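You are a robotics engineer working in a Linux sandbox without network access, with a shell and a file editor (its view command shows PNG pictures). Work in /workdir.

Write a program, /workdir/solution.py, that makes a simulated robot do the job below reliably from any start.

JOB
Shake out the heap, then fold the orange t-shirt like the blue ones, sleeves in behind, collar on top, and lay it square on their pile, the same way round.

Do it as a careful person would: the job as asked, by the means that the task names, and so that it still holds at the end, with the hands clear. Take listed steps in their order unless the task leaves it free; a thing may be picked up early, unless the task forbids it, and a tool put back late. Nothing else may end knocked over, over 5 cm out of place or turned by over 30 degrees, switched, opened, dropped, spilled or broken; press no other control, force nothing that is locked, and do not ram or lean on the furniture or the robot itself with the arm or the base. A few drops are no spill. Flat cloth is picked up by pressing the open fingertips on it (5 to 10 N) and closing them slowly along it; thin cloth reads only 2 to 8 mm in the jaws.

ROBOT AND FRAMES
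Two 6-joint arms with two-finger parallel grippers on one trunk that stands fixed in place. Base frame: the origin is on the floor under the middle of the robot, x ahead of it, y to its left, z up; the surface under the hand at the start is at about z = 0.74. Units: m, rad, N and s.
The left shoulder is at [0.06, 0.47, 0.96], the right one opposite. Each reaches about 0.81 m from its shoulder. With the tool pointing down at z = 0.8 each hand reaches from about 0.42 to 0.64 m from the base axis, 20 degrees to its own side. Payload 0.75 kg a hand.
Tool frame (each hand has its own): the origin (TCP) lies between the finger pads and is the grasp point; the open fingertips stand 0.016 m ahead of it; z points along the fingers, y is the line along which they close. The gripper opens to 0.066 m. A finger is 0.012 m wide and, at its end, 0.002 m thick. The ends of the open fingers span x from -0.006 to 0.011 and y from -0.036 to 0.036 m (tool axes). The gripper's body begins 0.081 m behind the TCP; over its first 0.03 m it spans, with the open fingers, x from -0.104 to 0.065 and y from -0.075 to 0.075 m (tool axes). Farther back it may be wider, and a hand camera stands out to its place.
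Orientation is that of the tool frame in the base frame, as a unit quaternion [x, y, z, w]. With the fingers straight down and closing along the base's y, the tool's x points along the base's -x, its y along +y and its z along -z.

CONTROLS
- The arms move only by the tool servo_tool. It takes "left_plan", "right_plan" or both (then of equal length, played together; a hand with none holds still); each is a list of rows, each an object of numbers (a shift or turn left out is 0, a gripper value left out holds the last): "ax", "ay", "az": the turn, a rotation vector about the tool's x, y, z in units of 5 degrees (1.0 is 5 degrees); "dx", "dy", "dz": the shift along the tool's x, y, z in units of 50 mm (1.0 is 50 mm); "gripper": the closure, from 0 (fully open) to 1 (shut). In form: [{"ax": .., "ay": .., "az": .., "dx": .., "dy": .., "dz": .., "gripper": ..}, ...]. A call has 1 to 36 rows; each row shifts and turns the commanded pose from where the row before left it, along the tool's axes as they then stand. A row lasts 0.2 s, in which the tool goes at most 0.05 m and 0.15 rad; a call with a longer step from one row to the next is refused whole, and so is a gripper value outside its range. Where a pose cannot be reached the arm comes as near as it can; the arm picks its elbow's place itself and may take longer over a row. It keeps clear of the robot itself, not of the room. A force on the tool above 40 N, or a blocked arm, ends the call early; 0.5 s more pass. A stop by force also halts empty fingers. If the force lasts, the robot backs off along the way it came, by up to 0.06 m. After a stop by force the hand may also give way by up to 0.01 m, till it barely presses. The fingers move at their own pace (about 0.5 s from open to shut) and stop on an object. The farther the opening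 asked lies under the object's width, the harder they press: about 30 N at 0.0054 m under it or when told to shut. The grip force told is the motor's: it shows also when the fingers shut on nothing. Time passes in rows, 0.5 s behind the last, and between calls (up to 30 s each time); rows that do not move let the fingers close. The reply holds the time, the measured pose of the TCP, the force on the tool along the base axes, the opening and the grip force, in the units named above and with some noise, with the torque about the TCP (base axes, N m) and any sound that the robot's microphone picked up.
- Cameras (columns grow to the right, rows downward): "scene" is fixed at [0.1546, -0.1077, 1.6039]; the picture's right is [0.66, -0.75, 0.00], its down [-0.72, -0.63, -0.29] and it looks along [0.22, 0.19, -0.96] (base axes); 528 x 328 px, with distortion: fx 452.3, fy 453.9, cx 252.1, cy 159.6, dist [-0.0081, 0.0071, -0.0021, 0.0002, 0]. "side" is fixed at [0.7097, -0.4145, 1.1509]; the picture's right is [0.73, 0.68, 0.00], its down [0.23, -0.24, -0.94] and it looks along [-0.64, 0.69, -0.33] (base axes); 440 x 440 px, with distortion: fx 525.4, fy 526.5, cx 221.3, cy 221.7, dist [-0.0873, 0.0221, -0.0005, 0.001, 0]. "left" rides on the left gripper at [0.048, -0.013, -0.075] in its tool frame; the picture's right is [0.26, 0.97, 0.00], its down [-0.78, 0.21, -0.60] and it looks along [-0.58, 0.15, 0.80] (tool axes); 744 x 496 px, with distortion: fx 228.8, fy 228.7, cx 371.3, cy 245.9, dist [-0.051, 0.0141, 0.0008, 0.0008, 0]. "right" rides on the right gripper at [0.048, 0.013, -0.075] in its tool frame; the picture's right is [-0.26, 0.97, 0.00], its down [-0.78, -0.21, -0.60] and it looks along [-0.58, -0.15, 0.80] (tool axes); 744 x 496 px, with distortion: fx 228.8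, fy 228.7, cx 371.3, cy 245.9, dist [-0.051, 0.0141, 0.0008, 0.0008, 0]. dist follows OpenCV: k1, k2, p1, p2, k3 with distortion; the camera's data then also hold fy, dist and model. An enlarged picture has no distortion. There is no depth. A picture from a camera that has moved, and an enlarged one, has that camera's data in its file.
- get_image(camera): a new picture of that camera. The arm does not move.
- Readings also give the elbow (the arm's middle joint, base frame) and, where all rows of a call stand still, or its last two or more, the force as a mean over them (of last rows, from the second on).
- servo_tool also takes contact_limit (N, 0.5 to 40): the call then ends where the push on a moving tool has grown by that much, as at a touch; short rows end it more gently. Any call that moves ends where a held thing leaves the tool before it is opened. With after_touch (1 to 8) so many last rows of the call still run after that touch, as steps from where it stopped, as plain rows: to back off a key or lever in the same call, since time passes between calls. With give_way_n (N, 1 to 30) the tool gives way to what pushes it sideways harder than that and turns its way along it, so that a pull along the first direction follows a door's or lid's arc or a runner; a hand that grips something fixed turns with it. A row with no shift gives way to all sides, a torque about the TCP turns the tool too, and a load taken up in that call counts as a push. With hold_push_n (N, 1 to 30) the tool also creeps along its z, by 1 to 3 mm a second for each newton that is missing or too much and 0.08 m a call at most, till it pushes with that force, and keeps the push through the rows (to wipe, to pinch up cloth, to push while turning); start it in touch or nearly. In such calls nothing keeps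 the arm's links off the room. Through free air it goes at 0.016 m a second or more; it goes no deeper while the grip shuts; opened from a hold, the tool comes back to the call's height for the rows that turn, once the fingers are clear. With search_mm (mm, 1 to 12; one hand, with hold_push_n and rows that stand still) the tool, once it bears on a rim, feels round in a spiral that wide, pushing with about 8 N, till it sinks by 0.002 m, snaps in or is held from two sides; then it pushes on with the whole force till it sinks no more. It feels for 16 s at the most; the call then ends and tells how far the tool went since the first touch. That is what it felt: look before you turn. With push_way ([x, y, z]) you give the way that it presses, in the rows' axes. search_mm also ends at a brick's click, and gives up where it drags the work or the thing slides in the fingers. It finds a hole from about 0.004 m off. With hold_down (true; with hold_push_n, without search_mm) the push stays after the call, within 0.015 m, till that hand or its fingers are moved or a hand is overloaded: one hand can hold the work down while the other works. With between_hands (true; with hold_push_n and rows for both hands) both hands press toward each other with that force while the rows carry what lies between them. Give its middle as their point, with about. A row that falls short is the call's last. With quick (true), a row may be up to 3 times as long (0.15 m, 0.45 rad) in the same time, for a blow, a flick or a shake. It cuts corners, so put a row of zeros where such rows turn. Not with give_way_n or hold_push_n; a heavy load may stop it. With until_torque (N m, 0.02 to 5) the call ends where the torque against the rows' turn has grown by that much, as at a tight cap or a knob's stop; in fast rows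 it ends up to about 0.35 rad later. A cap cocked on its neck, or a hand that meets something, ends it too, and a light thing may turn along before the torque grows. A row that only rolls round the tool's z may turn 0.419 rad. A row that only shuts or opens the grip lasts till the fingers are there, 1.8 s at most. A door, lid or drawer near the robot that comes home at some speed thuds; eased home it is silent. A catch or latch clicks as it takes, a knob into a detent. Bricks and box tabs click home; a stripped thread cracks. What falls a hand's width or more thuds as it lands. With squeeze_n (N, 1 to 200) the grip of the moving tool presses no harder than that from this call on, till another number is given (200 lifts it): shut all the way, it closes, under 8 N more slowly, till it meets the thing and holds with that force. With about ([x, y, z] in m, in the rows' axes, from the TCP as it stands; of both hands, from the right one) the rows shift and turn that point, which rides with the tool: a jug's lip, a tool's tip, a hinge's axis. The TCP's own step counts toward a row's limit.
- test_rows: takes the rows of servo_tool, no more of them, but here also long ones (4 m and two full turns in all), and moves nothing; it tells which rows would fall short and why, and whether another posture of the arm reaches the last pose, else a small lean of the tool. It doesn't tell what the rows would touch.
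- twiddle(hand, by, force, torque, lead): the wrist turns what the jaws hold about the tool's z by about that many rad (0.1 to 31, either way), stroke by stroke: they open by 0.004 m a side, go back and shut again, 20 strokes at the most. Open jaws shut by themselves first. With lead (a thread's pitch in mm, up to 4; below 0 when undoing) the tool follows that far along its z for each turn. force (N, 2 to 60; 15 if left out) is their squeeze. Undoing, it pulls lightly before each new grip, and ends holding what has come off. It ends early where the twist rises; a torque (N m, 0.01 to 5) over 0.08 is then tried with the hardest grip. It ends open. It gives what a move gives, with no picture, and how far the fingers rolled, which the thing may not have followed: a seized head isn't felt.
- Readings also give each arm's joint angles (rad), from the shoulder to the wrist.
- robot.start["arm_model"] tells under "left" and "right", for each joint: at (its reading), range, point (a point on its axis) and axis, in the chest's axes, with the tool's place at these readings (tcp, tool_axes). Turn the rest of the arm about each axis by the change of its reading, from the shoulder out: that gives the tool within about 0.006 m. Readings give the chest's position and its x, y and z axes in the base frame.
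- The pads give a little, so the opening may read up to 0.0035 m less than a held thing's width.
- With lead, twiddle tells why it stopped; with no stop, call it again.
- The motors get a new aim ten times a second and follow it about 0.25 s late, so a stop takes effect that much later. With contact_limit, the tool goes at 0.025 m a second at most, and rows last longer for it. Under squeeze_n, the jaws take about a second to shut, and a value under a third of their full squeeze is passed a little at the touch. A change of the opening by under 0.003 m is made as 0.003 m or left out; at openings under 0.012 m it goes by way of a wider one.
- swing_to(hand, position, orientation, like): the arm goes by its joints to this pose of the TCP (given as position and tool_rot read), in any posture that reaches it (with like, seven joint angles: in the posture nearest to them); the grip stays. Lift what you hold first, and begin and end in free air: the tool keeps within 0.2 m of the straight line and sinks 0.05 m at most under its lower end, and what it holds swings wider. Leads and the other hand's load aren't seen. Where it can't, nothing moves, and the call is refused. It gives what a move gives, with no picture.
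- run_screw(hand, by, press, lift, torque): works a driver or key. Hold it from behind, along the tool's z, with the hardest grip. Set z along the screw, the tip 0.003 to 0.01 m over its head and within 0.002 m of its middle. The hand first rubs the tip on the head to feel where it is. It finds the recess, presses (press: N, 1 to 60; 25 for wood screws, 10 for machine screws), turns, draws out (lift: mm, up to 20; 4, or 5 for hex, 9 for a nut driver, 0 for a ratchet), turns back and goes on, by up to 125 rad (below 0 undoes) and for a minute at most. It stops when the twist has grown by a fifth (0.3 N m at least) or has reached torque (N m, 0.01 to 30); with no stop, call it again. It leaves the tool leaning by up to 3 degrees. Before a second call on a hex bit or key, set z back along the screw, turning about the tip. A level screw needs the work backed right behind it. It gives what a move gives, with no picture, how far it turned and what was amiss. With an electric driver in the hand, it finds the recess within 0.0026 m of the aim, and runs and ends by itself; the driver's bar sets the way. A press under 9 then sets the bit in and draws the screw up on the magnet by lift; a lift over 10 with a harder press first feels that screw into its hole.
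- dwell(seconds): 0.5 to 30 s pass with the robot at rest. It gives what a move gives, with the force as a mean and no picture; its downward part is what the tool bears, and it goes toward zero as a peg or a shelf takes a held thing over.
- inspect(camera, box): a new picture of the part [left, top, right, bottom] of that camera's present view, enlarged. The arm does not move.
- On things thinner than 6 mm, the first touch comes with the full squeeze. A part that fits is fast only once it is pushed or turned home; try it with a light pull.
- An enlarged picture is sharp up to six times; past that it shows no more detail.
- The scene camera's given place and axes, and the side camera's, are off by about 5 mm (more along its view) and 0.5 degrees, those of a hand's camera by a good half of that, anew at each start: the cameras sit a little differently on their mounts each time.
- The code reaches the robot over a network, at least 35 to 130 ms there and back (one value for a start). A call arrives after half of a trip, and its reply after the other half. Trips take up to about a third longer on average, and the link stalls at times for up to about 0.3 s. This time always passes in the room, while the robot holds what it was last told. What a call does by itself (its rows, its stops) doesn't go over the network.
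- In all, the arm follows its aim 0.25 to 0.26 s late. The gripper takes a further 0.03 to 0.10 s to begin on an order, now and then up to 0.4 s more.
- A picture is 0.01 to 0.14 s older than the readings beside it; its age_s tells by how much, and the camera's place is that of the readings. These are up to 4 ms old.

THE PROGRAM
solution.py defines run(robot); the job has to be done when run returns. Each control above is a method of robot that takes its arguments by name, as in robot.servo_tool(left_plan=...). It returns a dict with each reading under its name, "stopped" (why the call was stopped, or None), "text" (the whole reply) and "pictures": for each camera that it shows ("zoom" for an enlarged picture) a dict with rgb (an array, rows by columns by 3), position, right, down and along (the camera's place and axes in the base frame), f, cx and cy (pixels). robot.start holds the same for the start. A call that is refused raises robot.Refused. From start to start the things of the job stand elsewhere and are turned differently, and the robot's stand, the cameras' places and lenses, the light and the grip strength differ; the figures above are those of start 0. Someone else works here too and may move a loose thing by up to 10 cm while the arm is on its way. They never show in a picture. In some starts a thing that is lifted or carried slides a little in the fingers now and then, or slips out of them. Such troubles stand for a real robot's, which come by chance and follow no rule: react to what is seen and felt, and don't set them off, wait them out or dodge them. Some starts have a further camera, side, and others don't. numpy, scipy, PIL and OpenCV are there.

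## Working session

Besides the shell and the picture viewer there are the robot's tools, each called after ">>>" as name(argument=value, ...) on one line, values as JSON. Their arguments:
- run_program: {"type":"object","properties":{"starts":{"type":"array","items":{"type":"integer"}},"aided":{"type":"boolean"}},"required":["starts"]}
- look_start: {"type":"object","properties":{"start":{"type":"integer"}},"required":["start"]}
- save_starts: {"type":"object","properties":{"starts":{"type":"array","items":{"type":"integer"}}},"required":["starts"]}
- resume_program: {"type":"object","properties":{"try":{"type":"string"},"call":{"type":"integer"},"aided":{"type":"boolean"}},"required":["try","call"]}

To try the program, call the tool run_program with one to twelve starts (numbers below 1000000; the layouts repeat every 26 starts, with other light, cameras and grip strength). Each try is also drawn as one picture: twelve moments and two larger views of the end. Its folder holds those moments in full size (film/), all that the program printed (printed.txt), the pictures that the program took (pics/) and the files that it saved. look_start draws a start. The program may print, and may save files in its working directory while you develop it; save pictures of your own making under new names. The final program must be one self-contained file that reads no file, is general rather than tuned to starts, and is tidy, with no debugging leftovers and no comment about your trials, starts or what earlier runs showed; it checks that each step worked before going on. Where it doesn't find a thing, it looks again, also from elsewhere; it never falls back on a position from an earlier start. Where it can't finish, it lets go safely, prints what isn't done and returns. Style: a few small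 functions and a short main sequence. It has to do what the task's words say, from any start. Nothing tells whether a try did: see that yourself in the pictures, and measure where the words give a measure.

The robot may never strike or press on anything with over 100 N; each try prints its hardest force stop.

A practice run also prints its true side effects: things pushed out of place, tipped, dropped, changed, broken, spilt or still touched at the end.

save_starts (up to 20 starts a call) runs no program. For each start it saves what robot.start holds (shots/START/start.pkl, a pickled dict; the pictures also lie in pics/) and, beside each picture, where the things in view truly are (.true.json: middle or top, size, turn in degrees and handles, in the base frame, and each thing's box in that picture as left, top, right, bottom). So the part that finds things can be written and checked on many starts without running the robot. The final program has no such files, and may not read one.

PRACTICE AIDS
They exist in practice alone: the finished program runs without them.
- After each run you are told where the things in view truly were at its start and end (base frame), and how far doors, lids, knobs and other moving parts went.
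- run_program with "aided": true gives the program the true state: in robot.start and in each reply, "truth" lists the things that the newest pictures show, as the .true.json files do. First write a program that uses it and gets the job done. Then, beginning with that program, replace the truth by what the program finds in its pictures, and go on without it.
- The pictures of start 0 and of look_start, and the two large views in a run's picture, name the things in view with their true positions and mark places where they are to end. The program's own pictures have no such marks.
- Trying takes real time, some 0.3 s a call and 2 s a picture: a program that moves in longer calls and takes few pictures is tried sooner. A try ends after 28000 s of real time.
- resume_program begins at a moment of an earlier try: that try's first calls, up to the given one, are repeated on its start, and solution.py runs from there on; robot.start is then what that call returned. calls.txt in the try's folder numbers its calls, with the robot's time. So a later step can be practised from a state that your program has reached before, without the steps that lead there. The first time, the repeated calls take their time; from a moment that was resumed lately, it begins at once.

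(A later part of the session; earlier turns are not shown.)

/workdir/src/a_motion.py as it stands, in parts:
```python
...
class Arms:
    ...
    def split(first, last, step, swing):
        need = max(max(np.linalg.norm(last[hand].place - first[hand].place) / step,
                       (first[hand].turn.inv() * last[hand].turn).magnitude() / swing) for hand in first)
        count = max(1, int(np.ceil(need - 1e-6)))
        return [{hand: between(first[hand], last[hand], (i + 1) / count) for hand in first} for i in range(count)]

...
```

```bash
cd /workdir; ./sum 068 'STEP clear|TROUBLE|!!|^END|^nudge|GUARD|^flank|^hem|^strip|^packet|^fits|^short|^bulge|^order|^diagonal|^lead' | cut -c1-150 | head -330
```

```text
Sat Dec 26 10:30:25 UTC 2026
== /workdir/runs/068_start102
STEP clear_pile 2 t=2
order ['left', 'right', 'left'] [0. 1.]
diagonal 0.493
flank 0.99 1.0 47 [0.129 0.024]
lead [0.2   0.347]
fits [1.   0.92 0.69] 0.005 [-0.08  -0.087]
fits [1.   0.92 0.69] 0.005 [-0.08  -0.087]
strip [0.448, -0.018, 109.826, 0.188, 0.44, 0.9]
strip [0.52, -0.057, 178.773, 0.182, 0.446, 0.898]
packet [0.58, -0.003, 11.465, 0.213, 0.232, 0.836]
bulge [0.009 0.005]
packet [0.756, -0.26, -5.88, 0.214, 0.237, 0.832]
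bulge [0.007 0.004]
END [0.526, -0.519, 2.864, 0.207, 0.232, 0.849] off [0.019 0.004] turn 1.3 edges 0.029
bulge [0.002 0.004]
nudge yaw -2.1 [-0.101 -0.038] [-0.02  -0.002]
END [0.529, -0.513, -0.314, 0.21, 0.225, 0.873] off [0.015 0.007] turn -1.9 edges 0.026
bulge [0.003 0.004]
nudge yaw 1.2 [-0.099 -0.036] [-0.014 -0.01 ]
END [0.525, -0.507, 0.251, 0.215, 0.223, 0.856] off [0.008 0.003] turn -1.3 edges 0.022
bulge [0.012 0.003]
nudge yaw 1.7 [-0.1  0. ] [-0.008 -0.005]
END [0.525, -0.5, 0.56, 0.212, 0.227, 0.843] off [0.003 0.003] turn -1.0 edges 0.015
bulge [0.009 0.004]
TROUBLE the shirt does not lie square on the pile
STEP clear_pile 197 t=242
order ['left', 'right', 'left'] [0. 1.]
short
TROUBLE the left hand cannot reach [ 0.43 -0.02  0.99]
order ['left', 'right', 'left'] [0. 1.]
GUARD
== /workdir/runs/068_start103
STEP clear_pile 2 t=2
order ['left', 'right', 'left'] [0. 1.]
diagonal 0.481
flank 0.7 0.95 59 [0.133 0.027]
lead [0.2   0.345]
fits [1.   0.88 0.69] 0.005 [-0.074 -0.089]
fits [1.   0.88 0.67] 0.005 [-0.074 -0.091]
strip [0.416, -0.031, 103.563, 0.178, 0.438, 0.884]
strip [0.434, -0.051, 178.889, 0.177, 0.442, 0.883]
packet [0.483, -0.011, 2.359, 0.209, 0.267, 0.817]
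TROUBLE the shirt is not folded neatly
STEP clear_pile 139 t=175
order ['left', 'right', 'left'] [0. 1.]
diagonal 0.452
flank 0.58 0.84 64 [0.143 0.013]
lead [0.199 0.343]
fits [1.   0.82 0.45] 0.003 [-0.066 -0.086]
fits [1.   0.8  0.47] 0.003 [-0.066 -0.086]
strip [0.422, -0.029, 105.235, 0.192, 0.431, 0.891]
strip [0.441, -0.047, 178.719, 0.196, 0.434, 0.874]
packet [0.48, -0.0, -4.654, 0.214, 0.272, 0.839]
TROUBLE the shirt is not folded neatly
STEP clear_pile 281 t=355
order ['left', 'right', 'left'] [0. 1.]
GUARD
== /workdir/runs/068_start104
STEP clear_pile 2 t=2
order ['left', 'right', 'left'] [0. 1.]
diagonal 0.483
flank 0.98 1.0 40 [0.119 0.042]
lead [0.2   0.347]
fits [1.   1.   0.82] 0.005 [-0.069 -0.087]
fits [1.   1.   0.82] 0.005 [-0.068 -0.087]
strip [0.418, -0.04, 99.577, 0.172, 0.444, 0.921]
strip [0.446, -0.055, 175.304, 0.176, 0.439, 0.879]
packet [0.527, -0.049, 1.914, 0.195, 0.212, 0.862]
bulge [0.009 0.005]
packet [0.7, -0.281, -2.101, 0.195, 0.21, 0.87]
bulge [0.007 0.007]
END [0.414, -0.523, 0.53, 0.187, 0.211, 0.854] off [0.018 0.011] turn 0.8 edges 0.019
bulge [0.004 0.005]
nudge yaw -1.9 [-0.092 -0.065] [-0.019 -0.01 ]
END [0.406, -0.508, -8.524, 0.194, 0.216, 0.836] off [0.005 0.003] turn -8.2 edges 0.014
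bulge [0.009 0.006]
nudge yaw 4.3 [-0.057 -0.101] [ 0.006 -0.013]
END [0.399, -0.503, -4.651, 0.198, 0.209, 0.847] off [ 0.001 -0.004] turn -4.4 edges 0.011
bulge [0.007 0.006]
bulge [0.007 0.006]
== /workdir/runs/068_start105
STEP clear_pile 2 t=2
order ['left', 'right', 'left'] [0. 1.]
diagonal 0.514
flank 0.99 1.0 44 [0.131 0.009]
lead [0.201 0.349]
fits [1.   1.   0.45] 0.004 [-0.078 -0.083]
fits [1.   1.   0.45] 0.004 [-0.077 -0.084]
strip [0.414, 0.004, 107.626, 0.187, 0.447, 0.903]
strip [0.477, -0.046, 180.487, 0.183, 0.453, 0.905]
packet [0.565, -0.014, -0.335, 0.23, 0.238, 0.743]
TROUBLE the shirt is not folded neatly
STEP clear_pile 131 t=178
order ['left', 'right', 'left'] [0. 1.]
diagonal 0.384
flank 0.7 0.58 48 [0.131 0.051]
lead [0.2   0.334]
TROUBLE the shirt does not lie flat on its face
flank 0.41 0.32 33 [0.32  0.105]
TROUBLE the shirt has not fallen open
STEP clear_pile 198 t=276
hem 0.82 155 [0.66 0.03]
order ['left', 'right', 'left'] [0.89 0.45]
diagonal 0.482
flank 0.43 0.84 104 [-0.087  0.079]
TROUBLE the shirt has not fallen open
STEP clear_pile 256 t=358
hem 0.86 167 [0.57 0.17]
order ['left', 'right', 'left'] [0.89 0.45]
GUARD
== /workdir/runs/068_start106
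STEP clear_pile 2 t=2
order ['left', 'right', 'left'] [0. 1.]
diagonal 0.482
flank 0.99 1.0 46 [0.147 0.005]
lead [0.199 0.347]
fits [1.   0.95 0.96] 0.004 [-0.079 -0.069]
fits [1.   0.95 0.84] 0.004 [-0.079 -0.068]
strip [0.428, -0.009, 103.34, 0.179, 0.445, 0.908]
strip [0.471, -0.045, 178.96, 0.176, 0.447, 0.92]
packet [0.563, -0.09, -16.09, 0.199, 0.231, 0.877]
bulge [0.005 0.003]
packet [0.701, -0.386, -2.448, 0.194, 0.229, 0.883]
bulge [0.005 0.002]
END [0.414, -0.616, -0.735, 0.2, 0.229, 0.888] off [0.002 0.004] turn -1.8 edges 0.007
bulge [0.004 0.003]
bulge [0.004 0.003]
== /workdir/runs/068_start107
STEP clear_pile 2 t=2
order ['left', 'right', 'left'] [0. 1.]
diagonal 0.497
flank 0.97 1.0 44 [0.128 0.025]
lead [0.2   0.348]
fits [1.   0.98 0.94] 0.004 [-0.077 -0.069]
fits [1.   0.98 0.94] 0.004 [-0.077 -0.069]
strip [0.418, -0.015, 103.309, 0.175, 0.443, 0.881]
strip [0.456, -0.051, 180.377, 0.172, 0.44, 0.896]
packet [0.545, -0.042, -3.668, 0.199, 0.224, 0.84]
bulge [0.009 0.007]
packet [0.706, -0.175, -0.589, 0.198, 0.224, 0.845]
bulge [0.008 0.007]
END [0.398, -0.395, 12.625, 0.205, 0.234, 0.804] off [-0.011 -0.016] turn 11.3 edges 0.020
bulge [0.014 0.004]
nudge yaw -10.0 [-0.     0.105] [0.028 0.018]
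END [0.414, -0.401, 9.175, 0.206, 0.225, 0.812] off [-0.004 -0.007] turn 7.9 edges 0.011
bulge [0.014 0.007]
nudge yaw -4.2 [0.094 0.072] [ 0.015 -0.002]
END [0.419, -0.409, 5.046, 0.2, 0.222, 0.853] off [ 0.003 -0.003] turn 3.7 edges 0.006
bulge [0.006 0.003]
bulge [0.006 0.003]
== /workdir/runs/068_start108
STEP clear_pile 2 t=2
order ['left', 'right', 'left'] [0. 1.]
diagonal 0.443
flank 0.54 0.74 51 [0.138 0.075]
TROUBLE the shirt has not fallen open
STEP clear_pile 50 t=75
hem 0.91 115 [0.54 0.01]
order ['right', 'left'] [ 1.33 -0.48]
69 [rise<take_far_corners] t=102.8 !! stopped in row 3 (left hand): the held thing left the tool; the commanded pose is now the measured one
TROUBLE stopped in row 3 (left hand): the held thing left the tool; the commanded pose is now the measured one
order ['left', 'right', 'left'] [0. 1.]
diagonal 0.461
flank 0.8 0.95 54 [0.149 0.049]
lead [0.197 0.342]
fits [1.  1.  0.8] 0.005 [-0.076 -0.075]
fits [1.   1.   0.84] 0.006 [-0.077 -0.075]
strip [0.405, -0.023, 99.55, 0.179, 0.429, 0.895]
strip [0.478, -0.042, 181.732, 0.175, 0.436, 0.899]
packet [0.558, -0.039, 1.27, 0.194, 0.228, 0.857]
bulge [0.007 0.002]
packet [0.748, -0.231, -3.199, 0.194, 0.23, 0.857]
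bulge [0.005 0.003]
END [0.468, -0.459, 4.198, 0.206, 0.235, 0.848] off [ 0.    -0.001] turn 3.1 edges 0.008
bulge [0.003 0.004]
bulge [0.003 0.004]
== /workdir/runs/068_start109
STEP clear_pile 2 t=2
order ['left', 'right', 'left'] [0. 1.]
diagonal 0.46
flank 0.86 1.0 46 [0.128 0.023]
lead [0.2   0.347]
fits [0.96 0.82 0.37] 0.004 [-0.083 -0.067]
TROUBLE the shirt does not lie flat on its face
flank 0.62 0.0 103 [-0.049 -0.118]
TROUBLE the shirt has not fallen open
STEP clear_pile 78 t=110
hem 0.97 107 [ 0.62 -0.19]
order ['right', 'left'] [ 1.24 -0.67]
diagonal 0.51
flank 0.98 1.0 44 [0.124 0.02 ]
lead [0.201 0.347]
TROUBLE the shirt does not lie flat on its face
flank 0.84 0.63 97 [-0.016 -0.12 ]
lead [0.195 0.339]
fits [1.   0.98 0.43] 0.006 [-0.057 -0.072]
TROUBLE the shirt does not lie flat on its face
flank 0.56 0.32 100 [-0.019 -0.117]
TROUBLE the shirt has not fallen open
STEP clear_pile 166 t=228
hem 1.0 98 [ 0.59 -0.22]
order ['right', 'left'] [ 1.14 -0.84]
diagonal 0.477
flank 0.89 0.84 115 [-0.121  0.008]
TROUBLE the right hand has not got the hem's corner
flank 0.89 0.79 115 [-0.034 -0.225]
lead [0.197 0.342]
fits [0.96 0.6  0.47] 0.004 [-0.068 -0.01 ]
TROUBLE the near side is not folded straight
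flank 0.61 0.89 86 [ 0.062 -0.114]
lead [0.198 0.343]
TROUBLE the shirt does not lie flat on its face
flank 0.66 1.0 87 [ 0.051 -0.101]
TROUBLE the shirt is not where it should be
STEP clear_pile 257 t=351
hem 0.77 148 [0.65 0.06]
order ['left', 'right', 'left'] [0.89 0.45]
== /workdir/runs/068_start110
STEP clear_pile 2 t=2
order ['left', 'right', 'left'] [0. 1.]
diagonal 0.507
flank 0.93 1.0 40 [0.124 0.034]
TROUBLE the left hand holds no cloth
flank 0.98 1.0 37 [0.346 0.002]
lead [0.155 0.373]
fits [1.   1.   0.98] 0.004 [-0.076 -0.084]
fits [1.   1.   0.98] 0.004 [-0.077 -0.084]
TROUBLE the left hand cannot get at [0.68 0.08]
STEP clear_pile 87 t=127
hem 0.97 93 [ 0.6  -0.25]
order ['right', 'left'] [ 1.05 -0.95]
diagonal 0.499
flank 0.78 0.58 113 [-0.101 -0.007]
TROUBLE the right hand has not got the hem's corner
flank 0.78 0.53 117 [-0.081 -0.209]
lead [0.194 0.337]
fits [1.   0.62 0.94] 0.006 [-0.059 -0.099]
fits [1.   0.68 0.96] 0.006 [-0.057 -0.099]
TROUBLE the left hand cannot get at [0.67 0.06]
STEP clear_pile 155 t=224
hem 0.95 97 [ 0.6  -0.25]
order ['right', 'left'] [ 1.12 -0.86]
diagonal 0.46
flank 0.59 0.89 120 [-0.091  0.002]
TROUBLE the shirt has not fallen open
STEP clear_pile 190 t=275
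hem 0.71 132 [0.52 0.03]
order ['left', 'right', 'left'] [0.89 0.45]
diagonal 0.401
flank 0.92 1.0 117 [-0.118  0.059]
TROUBLE the right hand has not got the hem's corner
flank 0.92 1.0 127 [-0.138 -0.136]
lead [0.199 0.347]
GUARD
== /workdir/runs/068_start111
STEP clear_pile 2 t=2
order ['left', 'right', 'left'] [0. 1.]
diagonal 0.468
flank 0.98 1.0 50 [0.125 0.037]
lead [0.2   0.347]
fits [1.   0.95 0.94] 0.006 [-0.064 -0.082]
fits [1.   0.95 0.94] 0.006 [-0.064 -0.082]
strip [0.457, -0.017, 103.492, 0.179, 0.434, 0.903]
strip [0.517, -0.056, 177.588, 0.185, 0.439, 0.881]
packet [0.547, -0.085, -3.109, 0.242, 0.228, 0.774]
TROUBLE the shirt is not folded neatly
STEP clear_pile 136 t=182
order ['left', 'right', 'left'] [0. 1.]
diagonal 0.482
flank 0.65 0.89 87 [0.032 0.032]
TROUBLE the right hand has not got the hem's corner
flank 0.7 0.89 95 [ 0.076 -0.15 ]
lead [0.198 0.343]
fits [0.84 0.38 0.45] 0.016 [-0.125 -0.025]
TROUBLE the shirt does not lie flat on its face
flank 0.47 0.47 122 [-0.175 -0.072]
TROUBLE the shirt has not fallen open
STEP clear_pile 241 t=323
hem 0.84 153 [0.72 0.  ]
order ['left', 'right', 'left'] [0.89 0.45]
GUARD
== /workdir/runs/068_start112
STEP clear_pile 2 t=2
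order ['left', 'right', 'left'] [0. 1.]
diagonal 0.431
flank 0.83 0.95 47 [0.137 0.031]
lead [0.198 0.343]
fits [0.96 0.98 0.8 ] 0.003 [-0.081 -0.069]
fits [0.96 0.95 0.84] 0.003 [-0.082 -0.066]
strip [0.43, -0.037, 98.225, 0.177, 0.446, 0.885]
strip [0.477, -0.052, 178.558, 0.178, 0.443, 0.877]
packet [0.584, -0.047, -3.098, 0.197, 0.231, 0.887]
bulge [0.007 0.003]
packet [0.722, -0.381, -3.169, 0.193, 0.234, 0.888]
bulge [0.005 0.005]
END [0.407, -0.603, 2.742, 0.208, 0.241, 0.846] off [ 0.002 -0.013] turn 2.0 edges 0.017
bulge [0.011 0.004]
bulge [0.011 0.004]
== /workdir/runs/068_start113
STEP clear_pile 2 t=2
order ['left', 'right', 'left'] [0. 1.]
diagonal 0.509
flank 0.98 1.0 44 [0.127 0.013]
lead [0.2   0.346]
fits [1.   1.   0.61] 0.004 [-0.082 -0.081]
fits [1.   1.   0.61] 0.004 [-0.083 -0.081]
strip [0.409, 0.009, 115.086, 0.179, 0.438, 0.911]
strip [0.467, -0.046, 180.782, 0.177, 0.443, 0.9]
packet [0.558, -0.078, -10.503, 0.191, 0.225, 0.879]
bulge [0.003 0.004]
packet [0.751, -0.243, -4.033, 0.19, 0.227, 0.866]
bulge [0.004 0.005]
TROUBLE the cloth's edge is not where it was seen
packet [0.751, -0.243, -3.73, 0.189, 0.227, 0.871]
bulge [0.003 0.004]
packet [0.757, -0.241, -4.956, 0.188, 0.227, 0.873]
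bulge [0.003 0.005]
END [0.456, -0.447, 3.803, 0.2, 0.224, 0.86] off [-0.012 -0.008] turn 3.1 edges 0.019
bulge [0.006 0.003]
nudge yaw -2.8 [0.099 0.072] [0.016 0.004]
END [0.466, -0.455, 1.297, 0.206, 0.222, 0.858] off [-0.004 -0.001] turn 0.6 edges 0.009
bulge [0.009 0.002]
bulge [0.009 0.002]
```

```bash
cd /workdir; cat snaps sc; ./snaps 068 hem,flank,spread,smooth,strip,packet,end 200
```

```text
#!/usr/bin/env python3
# snaps RUN tags(comma; tag or tag:index) [size] [starts] : one column per start, one row per tag
import sys,glob,cv2,numpy as np
run=sys.argv[1]; tags=sys.argv[2].split(','); S=int(sys.argv[3]) if len(sys.argv)>3 else 300
ds=sorted(glob.glob(f'/workdir/runs/{run}_*'),key=lambda d:int(d.split('start')[-1]))
if len(sys.argv)>4: ds=[d for d in ds if d.split('start')[-1] in sys.argv[4].split(',')]
per=max(1,min(len(ds),2000//S)); rows=[]
for k in range(0,len(ds),per):
  for tag in tags:
    name,_,i=tag.partition(':'); row=[]
    for d in ds[k:k+per]:
        fs=sorted(glob.glob(d+(f'/{name}_*.png' if name in('top','end') else f'/snap_*_{name}.png')))
        try: f=fs[int(i or -1)]; im=cv2.resize(cv2.imread(f),(S,S),interpolation=cv2.INTER_AREA); cv2.putText(im,d.split('start')[-1]+' '+f.split('/')[-1][4:-4],(2,12),0,.42,(0,255,255))
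        except IndexError: im=np.zeros((S,S,3),'u1')
        row.append(im)
    rows.append(np.hstack(row+[row[0]*0]*(per-len(row))))
cv2.imwrite('/workdir/t.png',np.vstack(rows))
#!/usr/bin/env python3
# sc RUN starts [first] [n] [W] : scene pictures
import sys,glob,cv2,numpy as np
run=sys.argv[1]; a=int(sys.argv[3]) if len(sys.argv)>3 else 0; n=int(sys.argv[4]) if len(sys.argv)>4 else 6; W=int(sys.argv[5]) if len(sys.argv)>5 else 330; rows=[]
for s in sys.argv[2].split(','):
    d=f'/workdir/runs/{run}_start{s}'; ims=[]
    for f in sorted(glob.glob(d+'/pics/*scene.png'))[a:a+n]:
        im=cv2.imread(f); im=cv2.resize(im,(W,int(W*328/528)),interpolation=cv2.INTER_AREA); cv2.putText(im,s+' '+f.split('/')[-1][:3],(2,12),0,.45,(0,255,255)); ims.append(im)
    if ims: rows.append(np.hstack(ims))
W=max(r.shape[1] for r in rows)
cv2.imwrite('/workdir/t.png',np.vstack([np.pad(r,((0,0),(0,W-r.shape[1]),(0,0))) for r in rows]))
```

View /workdir/t.png

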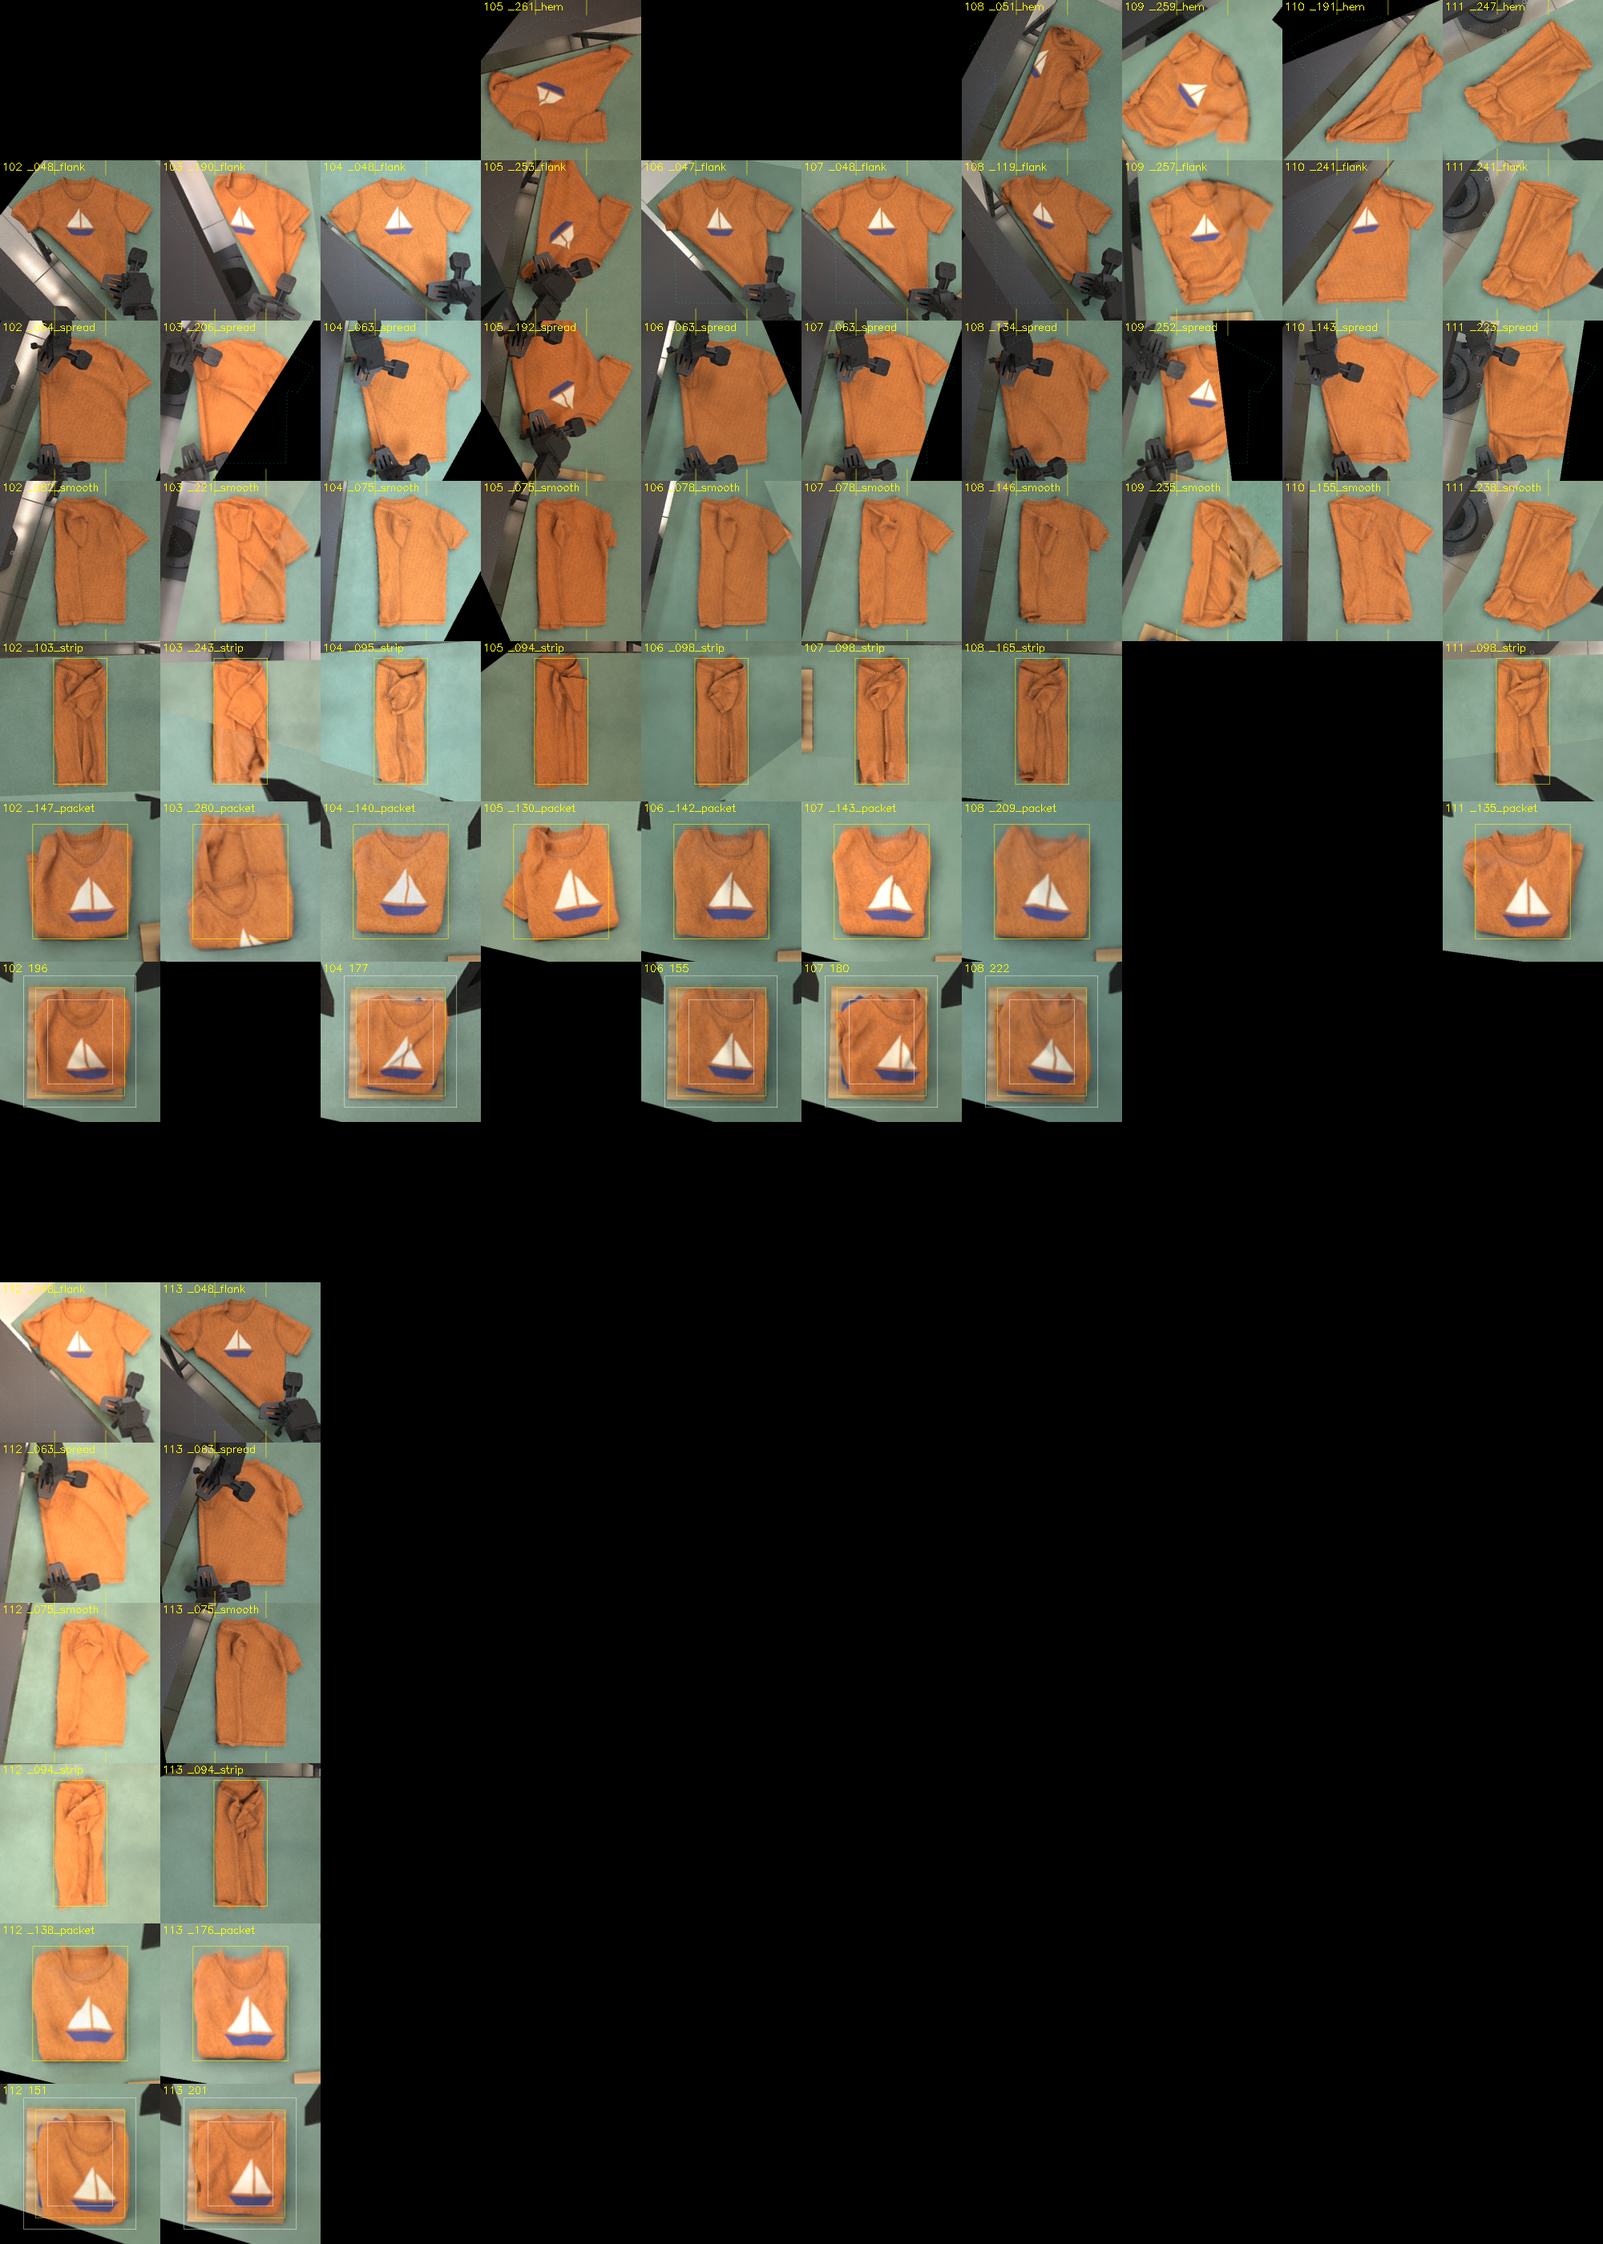

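```bash
cd /workdir; ./snaps 068 spread:0,smooth:0,strip:1,half:0,packet:0 330 102,103,105,109,110,111
```

```text
(no output)
```

View /workdir/t.png

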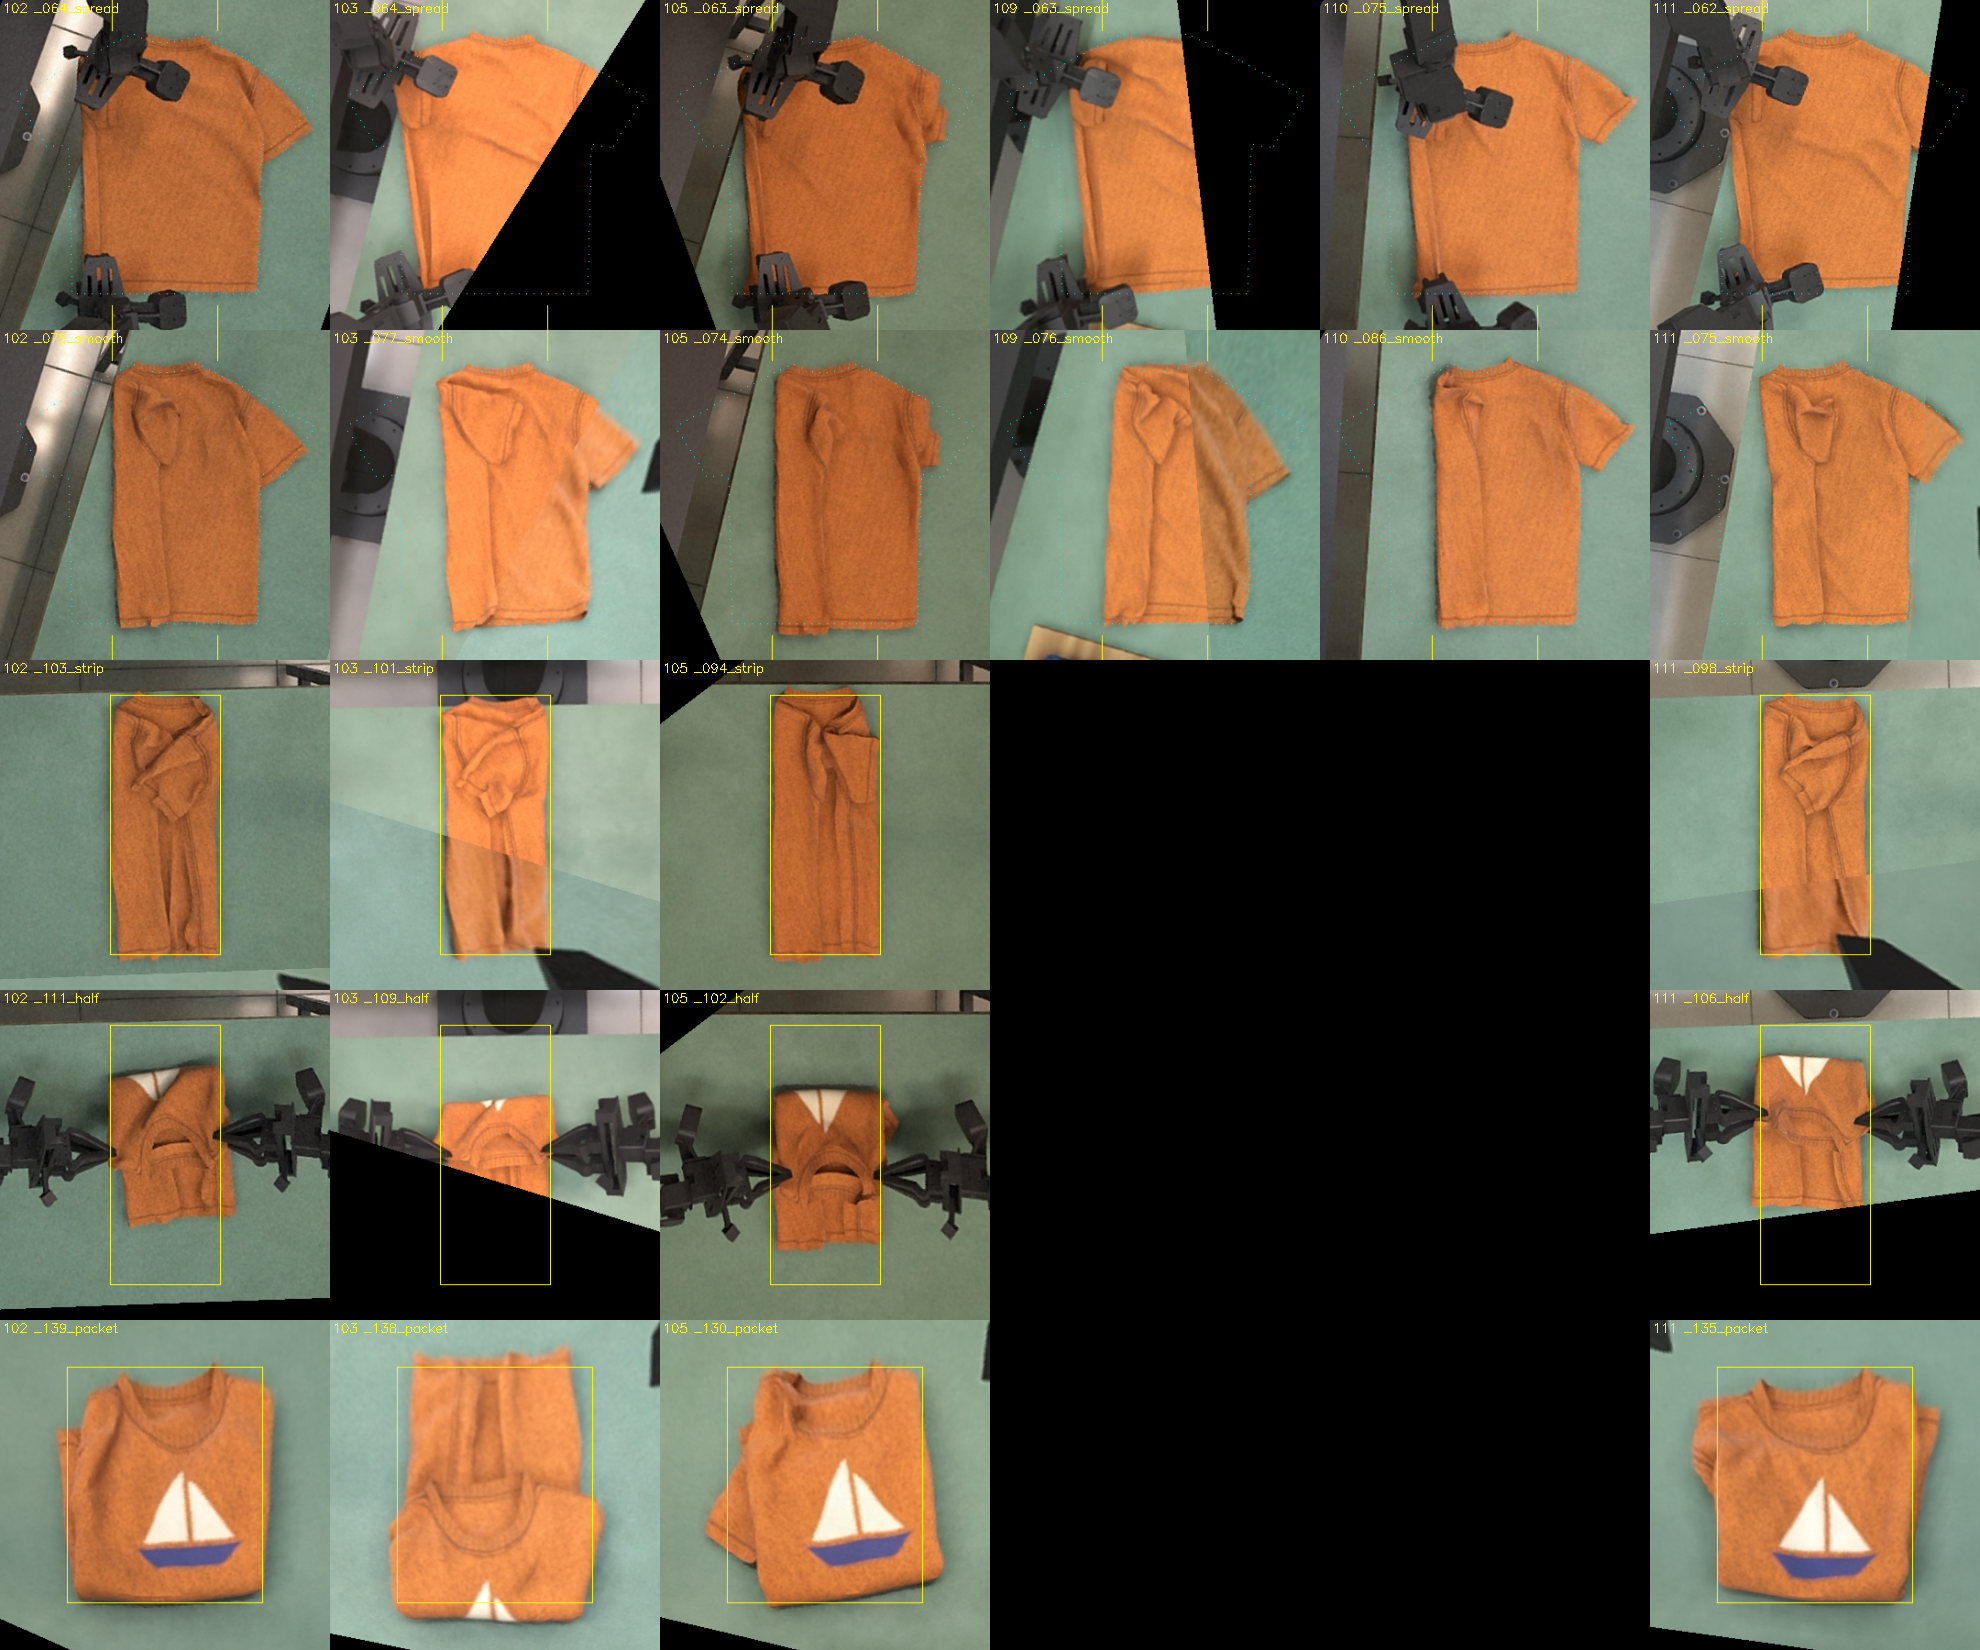

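```bash
cd /workdir; grep -n -A3 "far = min" old/v06[567]/d_open.py; cat dev/t4.py; python3 - <<'E'
import glob,cv2,numpy as np
ims=[]
for run in('066','067','068'):
  for d in sorted(glob.glob(f'/workdir/runs/{run}_*'),key=lambda d:int(d.split('start')[-1])):
    fs=sorted(glob.glob(d+'/snap_*_near.png'))
    if not fs: continue
    im=cv2.imread(fs[0])[20:340,100:360].copy(); im=cv2.resize(im,(163,200),interpolation=cv2.INTER_AREA); cv2.putText(im,run+' '+d.split('start')[-1],(2,12),0,.42,(0,255,255)); ims.append(im)
while len(ims)%12: ims.append(ims[0]*0)
cv2.imwrite('/workdir/t.png',np.vstack([np.hstack(ims[i:i+12]) for i in range(0,len(ims),12)]))
E
```

```text
old/v065/d_open.py:131:    far = min(0.26, 0.745 - bed.origin[0])
old/v065/d_open.py-132-    worker.move(both(far, 0.41), both(far - 0.01, 0.36), both(far - 0.12, 0.22), both(0.0, 0.10, 0.5), both(-0.08, 0.045, 0),
old/v065/d_open.py-133-                both(-0.14, 0.025, 0), step=0.04)
old/v065/d_open.py-134-    worker.check(HANDS)
--
old/v066/d_open.py:135:    far = min(0.26, 0.745 - bed.origin[0])
old/v066/d_open.py-136-    worker.move(both(far, 0.41), both(far - 0.01, 0.36), both(far - 0.12, 0.22), both(0.0, 0.10, 0.5), both(-0.08, 0.045, 0),
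old/v066/d_open.py-137-                both(-0.14, 0.025, 0), step=0.04)
old/v066/d_open.py-138-    worker.check(HANDS)
--
old/v067/d_open.py:140:    far = min(0.26, 0.745 - bed.origin[0])
old/v067/d_open.py-141-    worker.move(both(far, 0.41), both(far - 0.01, 0.36), both(far - 0.12, 0.22), both(0.0, 0.10, 0.5), both(-0.08, 0.045, 0),
old/v067/d_open.py-142-                both(-0.14, 0.025, 0), step=0.04)
old/v067/d_open.py-143-    worker.check(HANDS)
import glob,re,sys,cv2,numpy as np
def widths(f):
    im=cv2.imread(f).astype('f4')+4; m=(np.log(im[...,2]/im[...,0])>0.55)|((im[...,0]>im[...,1]*1.3))|(im.min(-1)>200)
    m=cv2.morphologyEx(m.astype('u1'),cv2.MORPH_OPEN,np.ones((3,3)))
    n,l,st,_=cv2.connectedComponentsWithStats(cv2.morphologyEx(m,cv2.MORPH_CLOSE,np.ones((9,9)))); m=l==l[180,150]
    k=0.32/360; out=[]
    for y in (0.08,0.055,0.0,-0.08):
        r=np.nonzero(m[int(180-y/k)])[0]; out.append('%d/%d'%((180-r[0])*k*1000,(r[-1]-180)*k*1000) if len(r) else '-')
    return ' '.join(out)
for d in sorted(sum([glob.glob(f'runs/{r}_start*') for r in sys.argv[1:]],[])):
    L=open(d+'/log.txt').read().split('\n'); pk=sorted(glob.glob(d+'/snap_*_packet.png'))
    gi=[i for i,l in enumerate(L) if l.startswith('gap')]
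    for n,i in enumerate(gi):
        strip=[l for l in L[:i] if l.startswith('strip')][-1].split(',')[3]
        o=re.findall(r'o=([\d.]+)',L[i-1]); press=[l for l in L[:i] if 'pinch<fold_across' in l][-2]; F=[eval(x)[2] for x in re.findall(r'F=(\[[^\]]*\])',press)]
        es=[l.split()[3] for l in L[:i] if 'edge shift' in l][-2:]
        rest=L[i:gi[n+1] if n+1<len(gi) else None]
        g=lambda k:([l for l in rest if l.startswith(k)] or [''])[0]
        call=int(L[i-1].split()[0]); f=[p for p in pk if int(p.split('_')[-2])>call]
        print(d[5:].replace('start',''),'strip',strip,L[i],'o',*o,'F',*F,'es',*es,'|',widths(f[0]) if f else '','|',','.join(g('packet').split(',')[3:]),'|',g('first')[6:],'|',','.join(g('END').split(',')[3:]))
```

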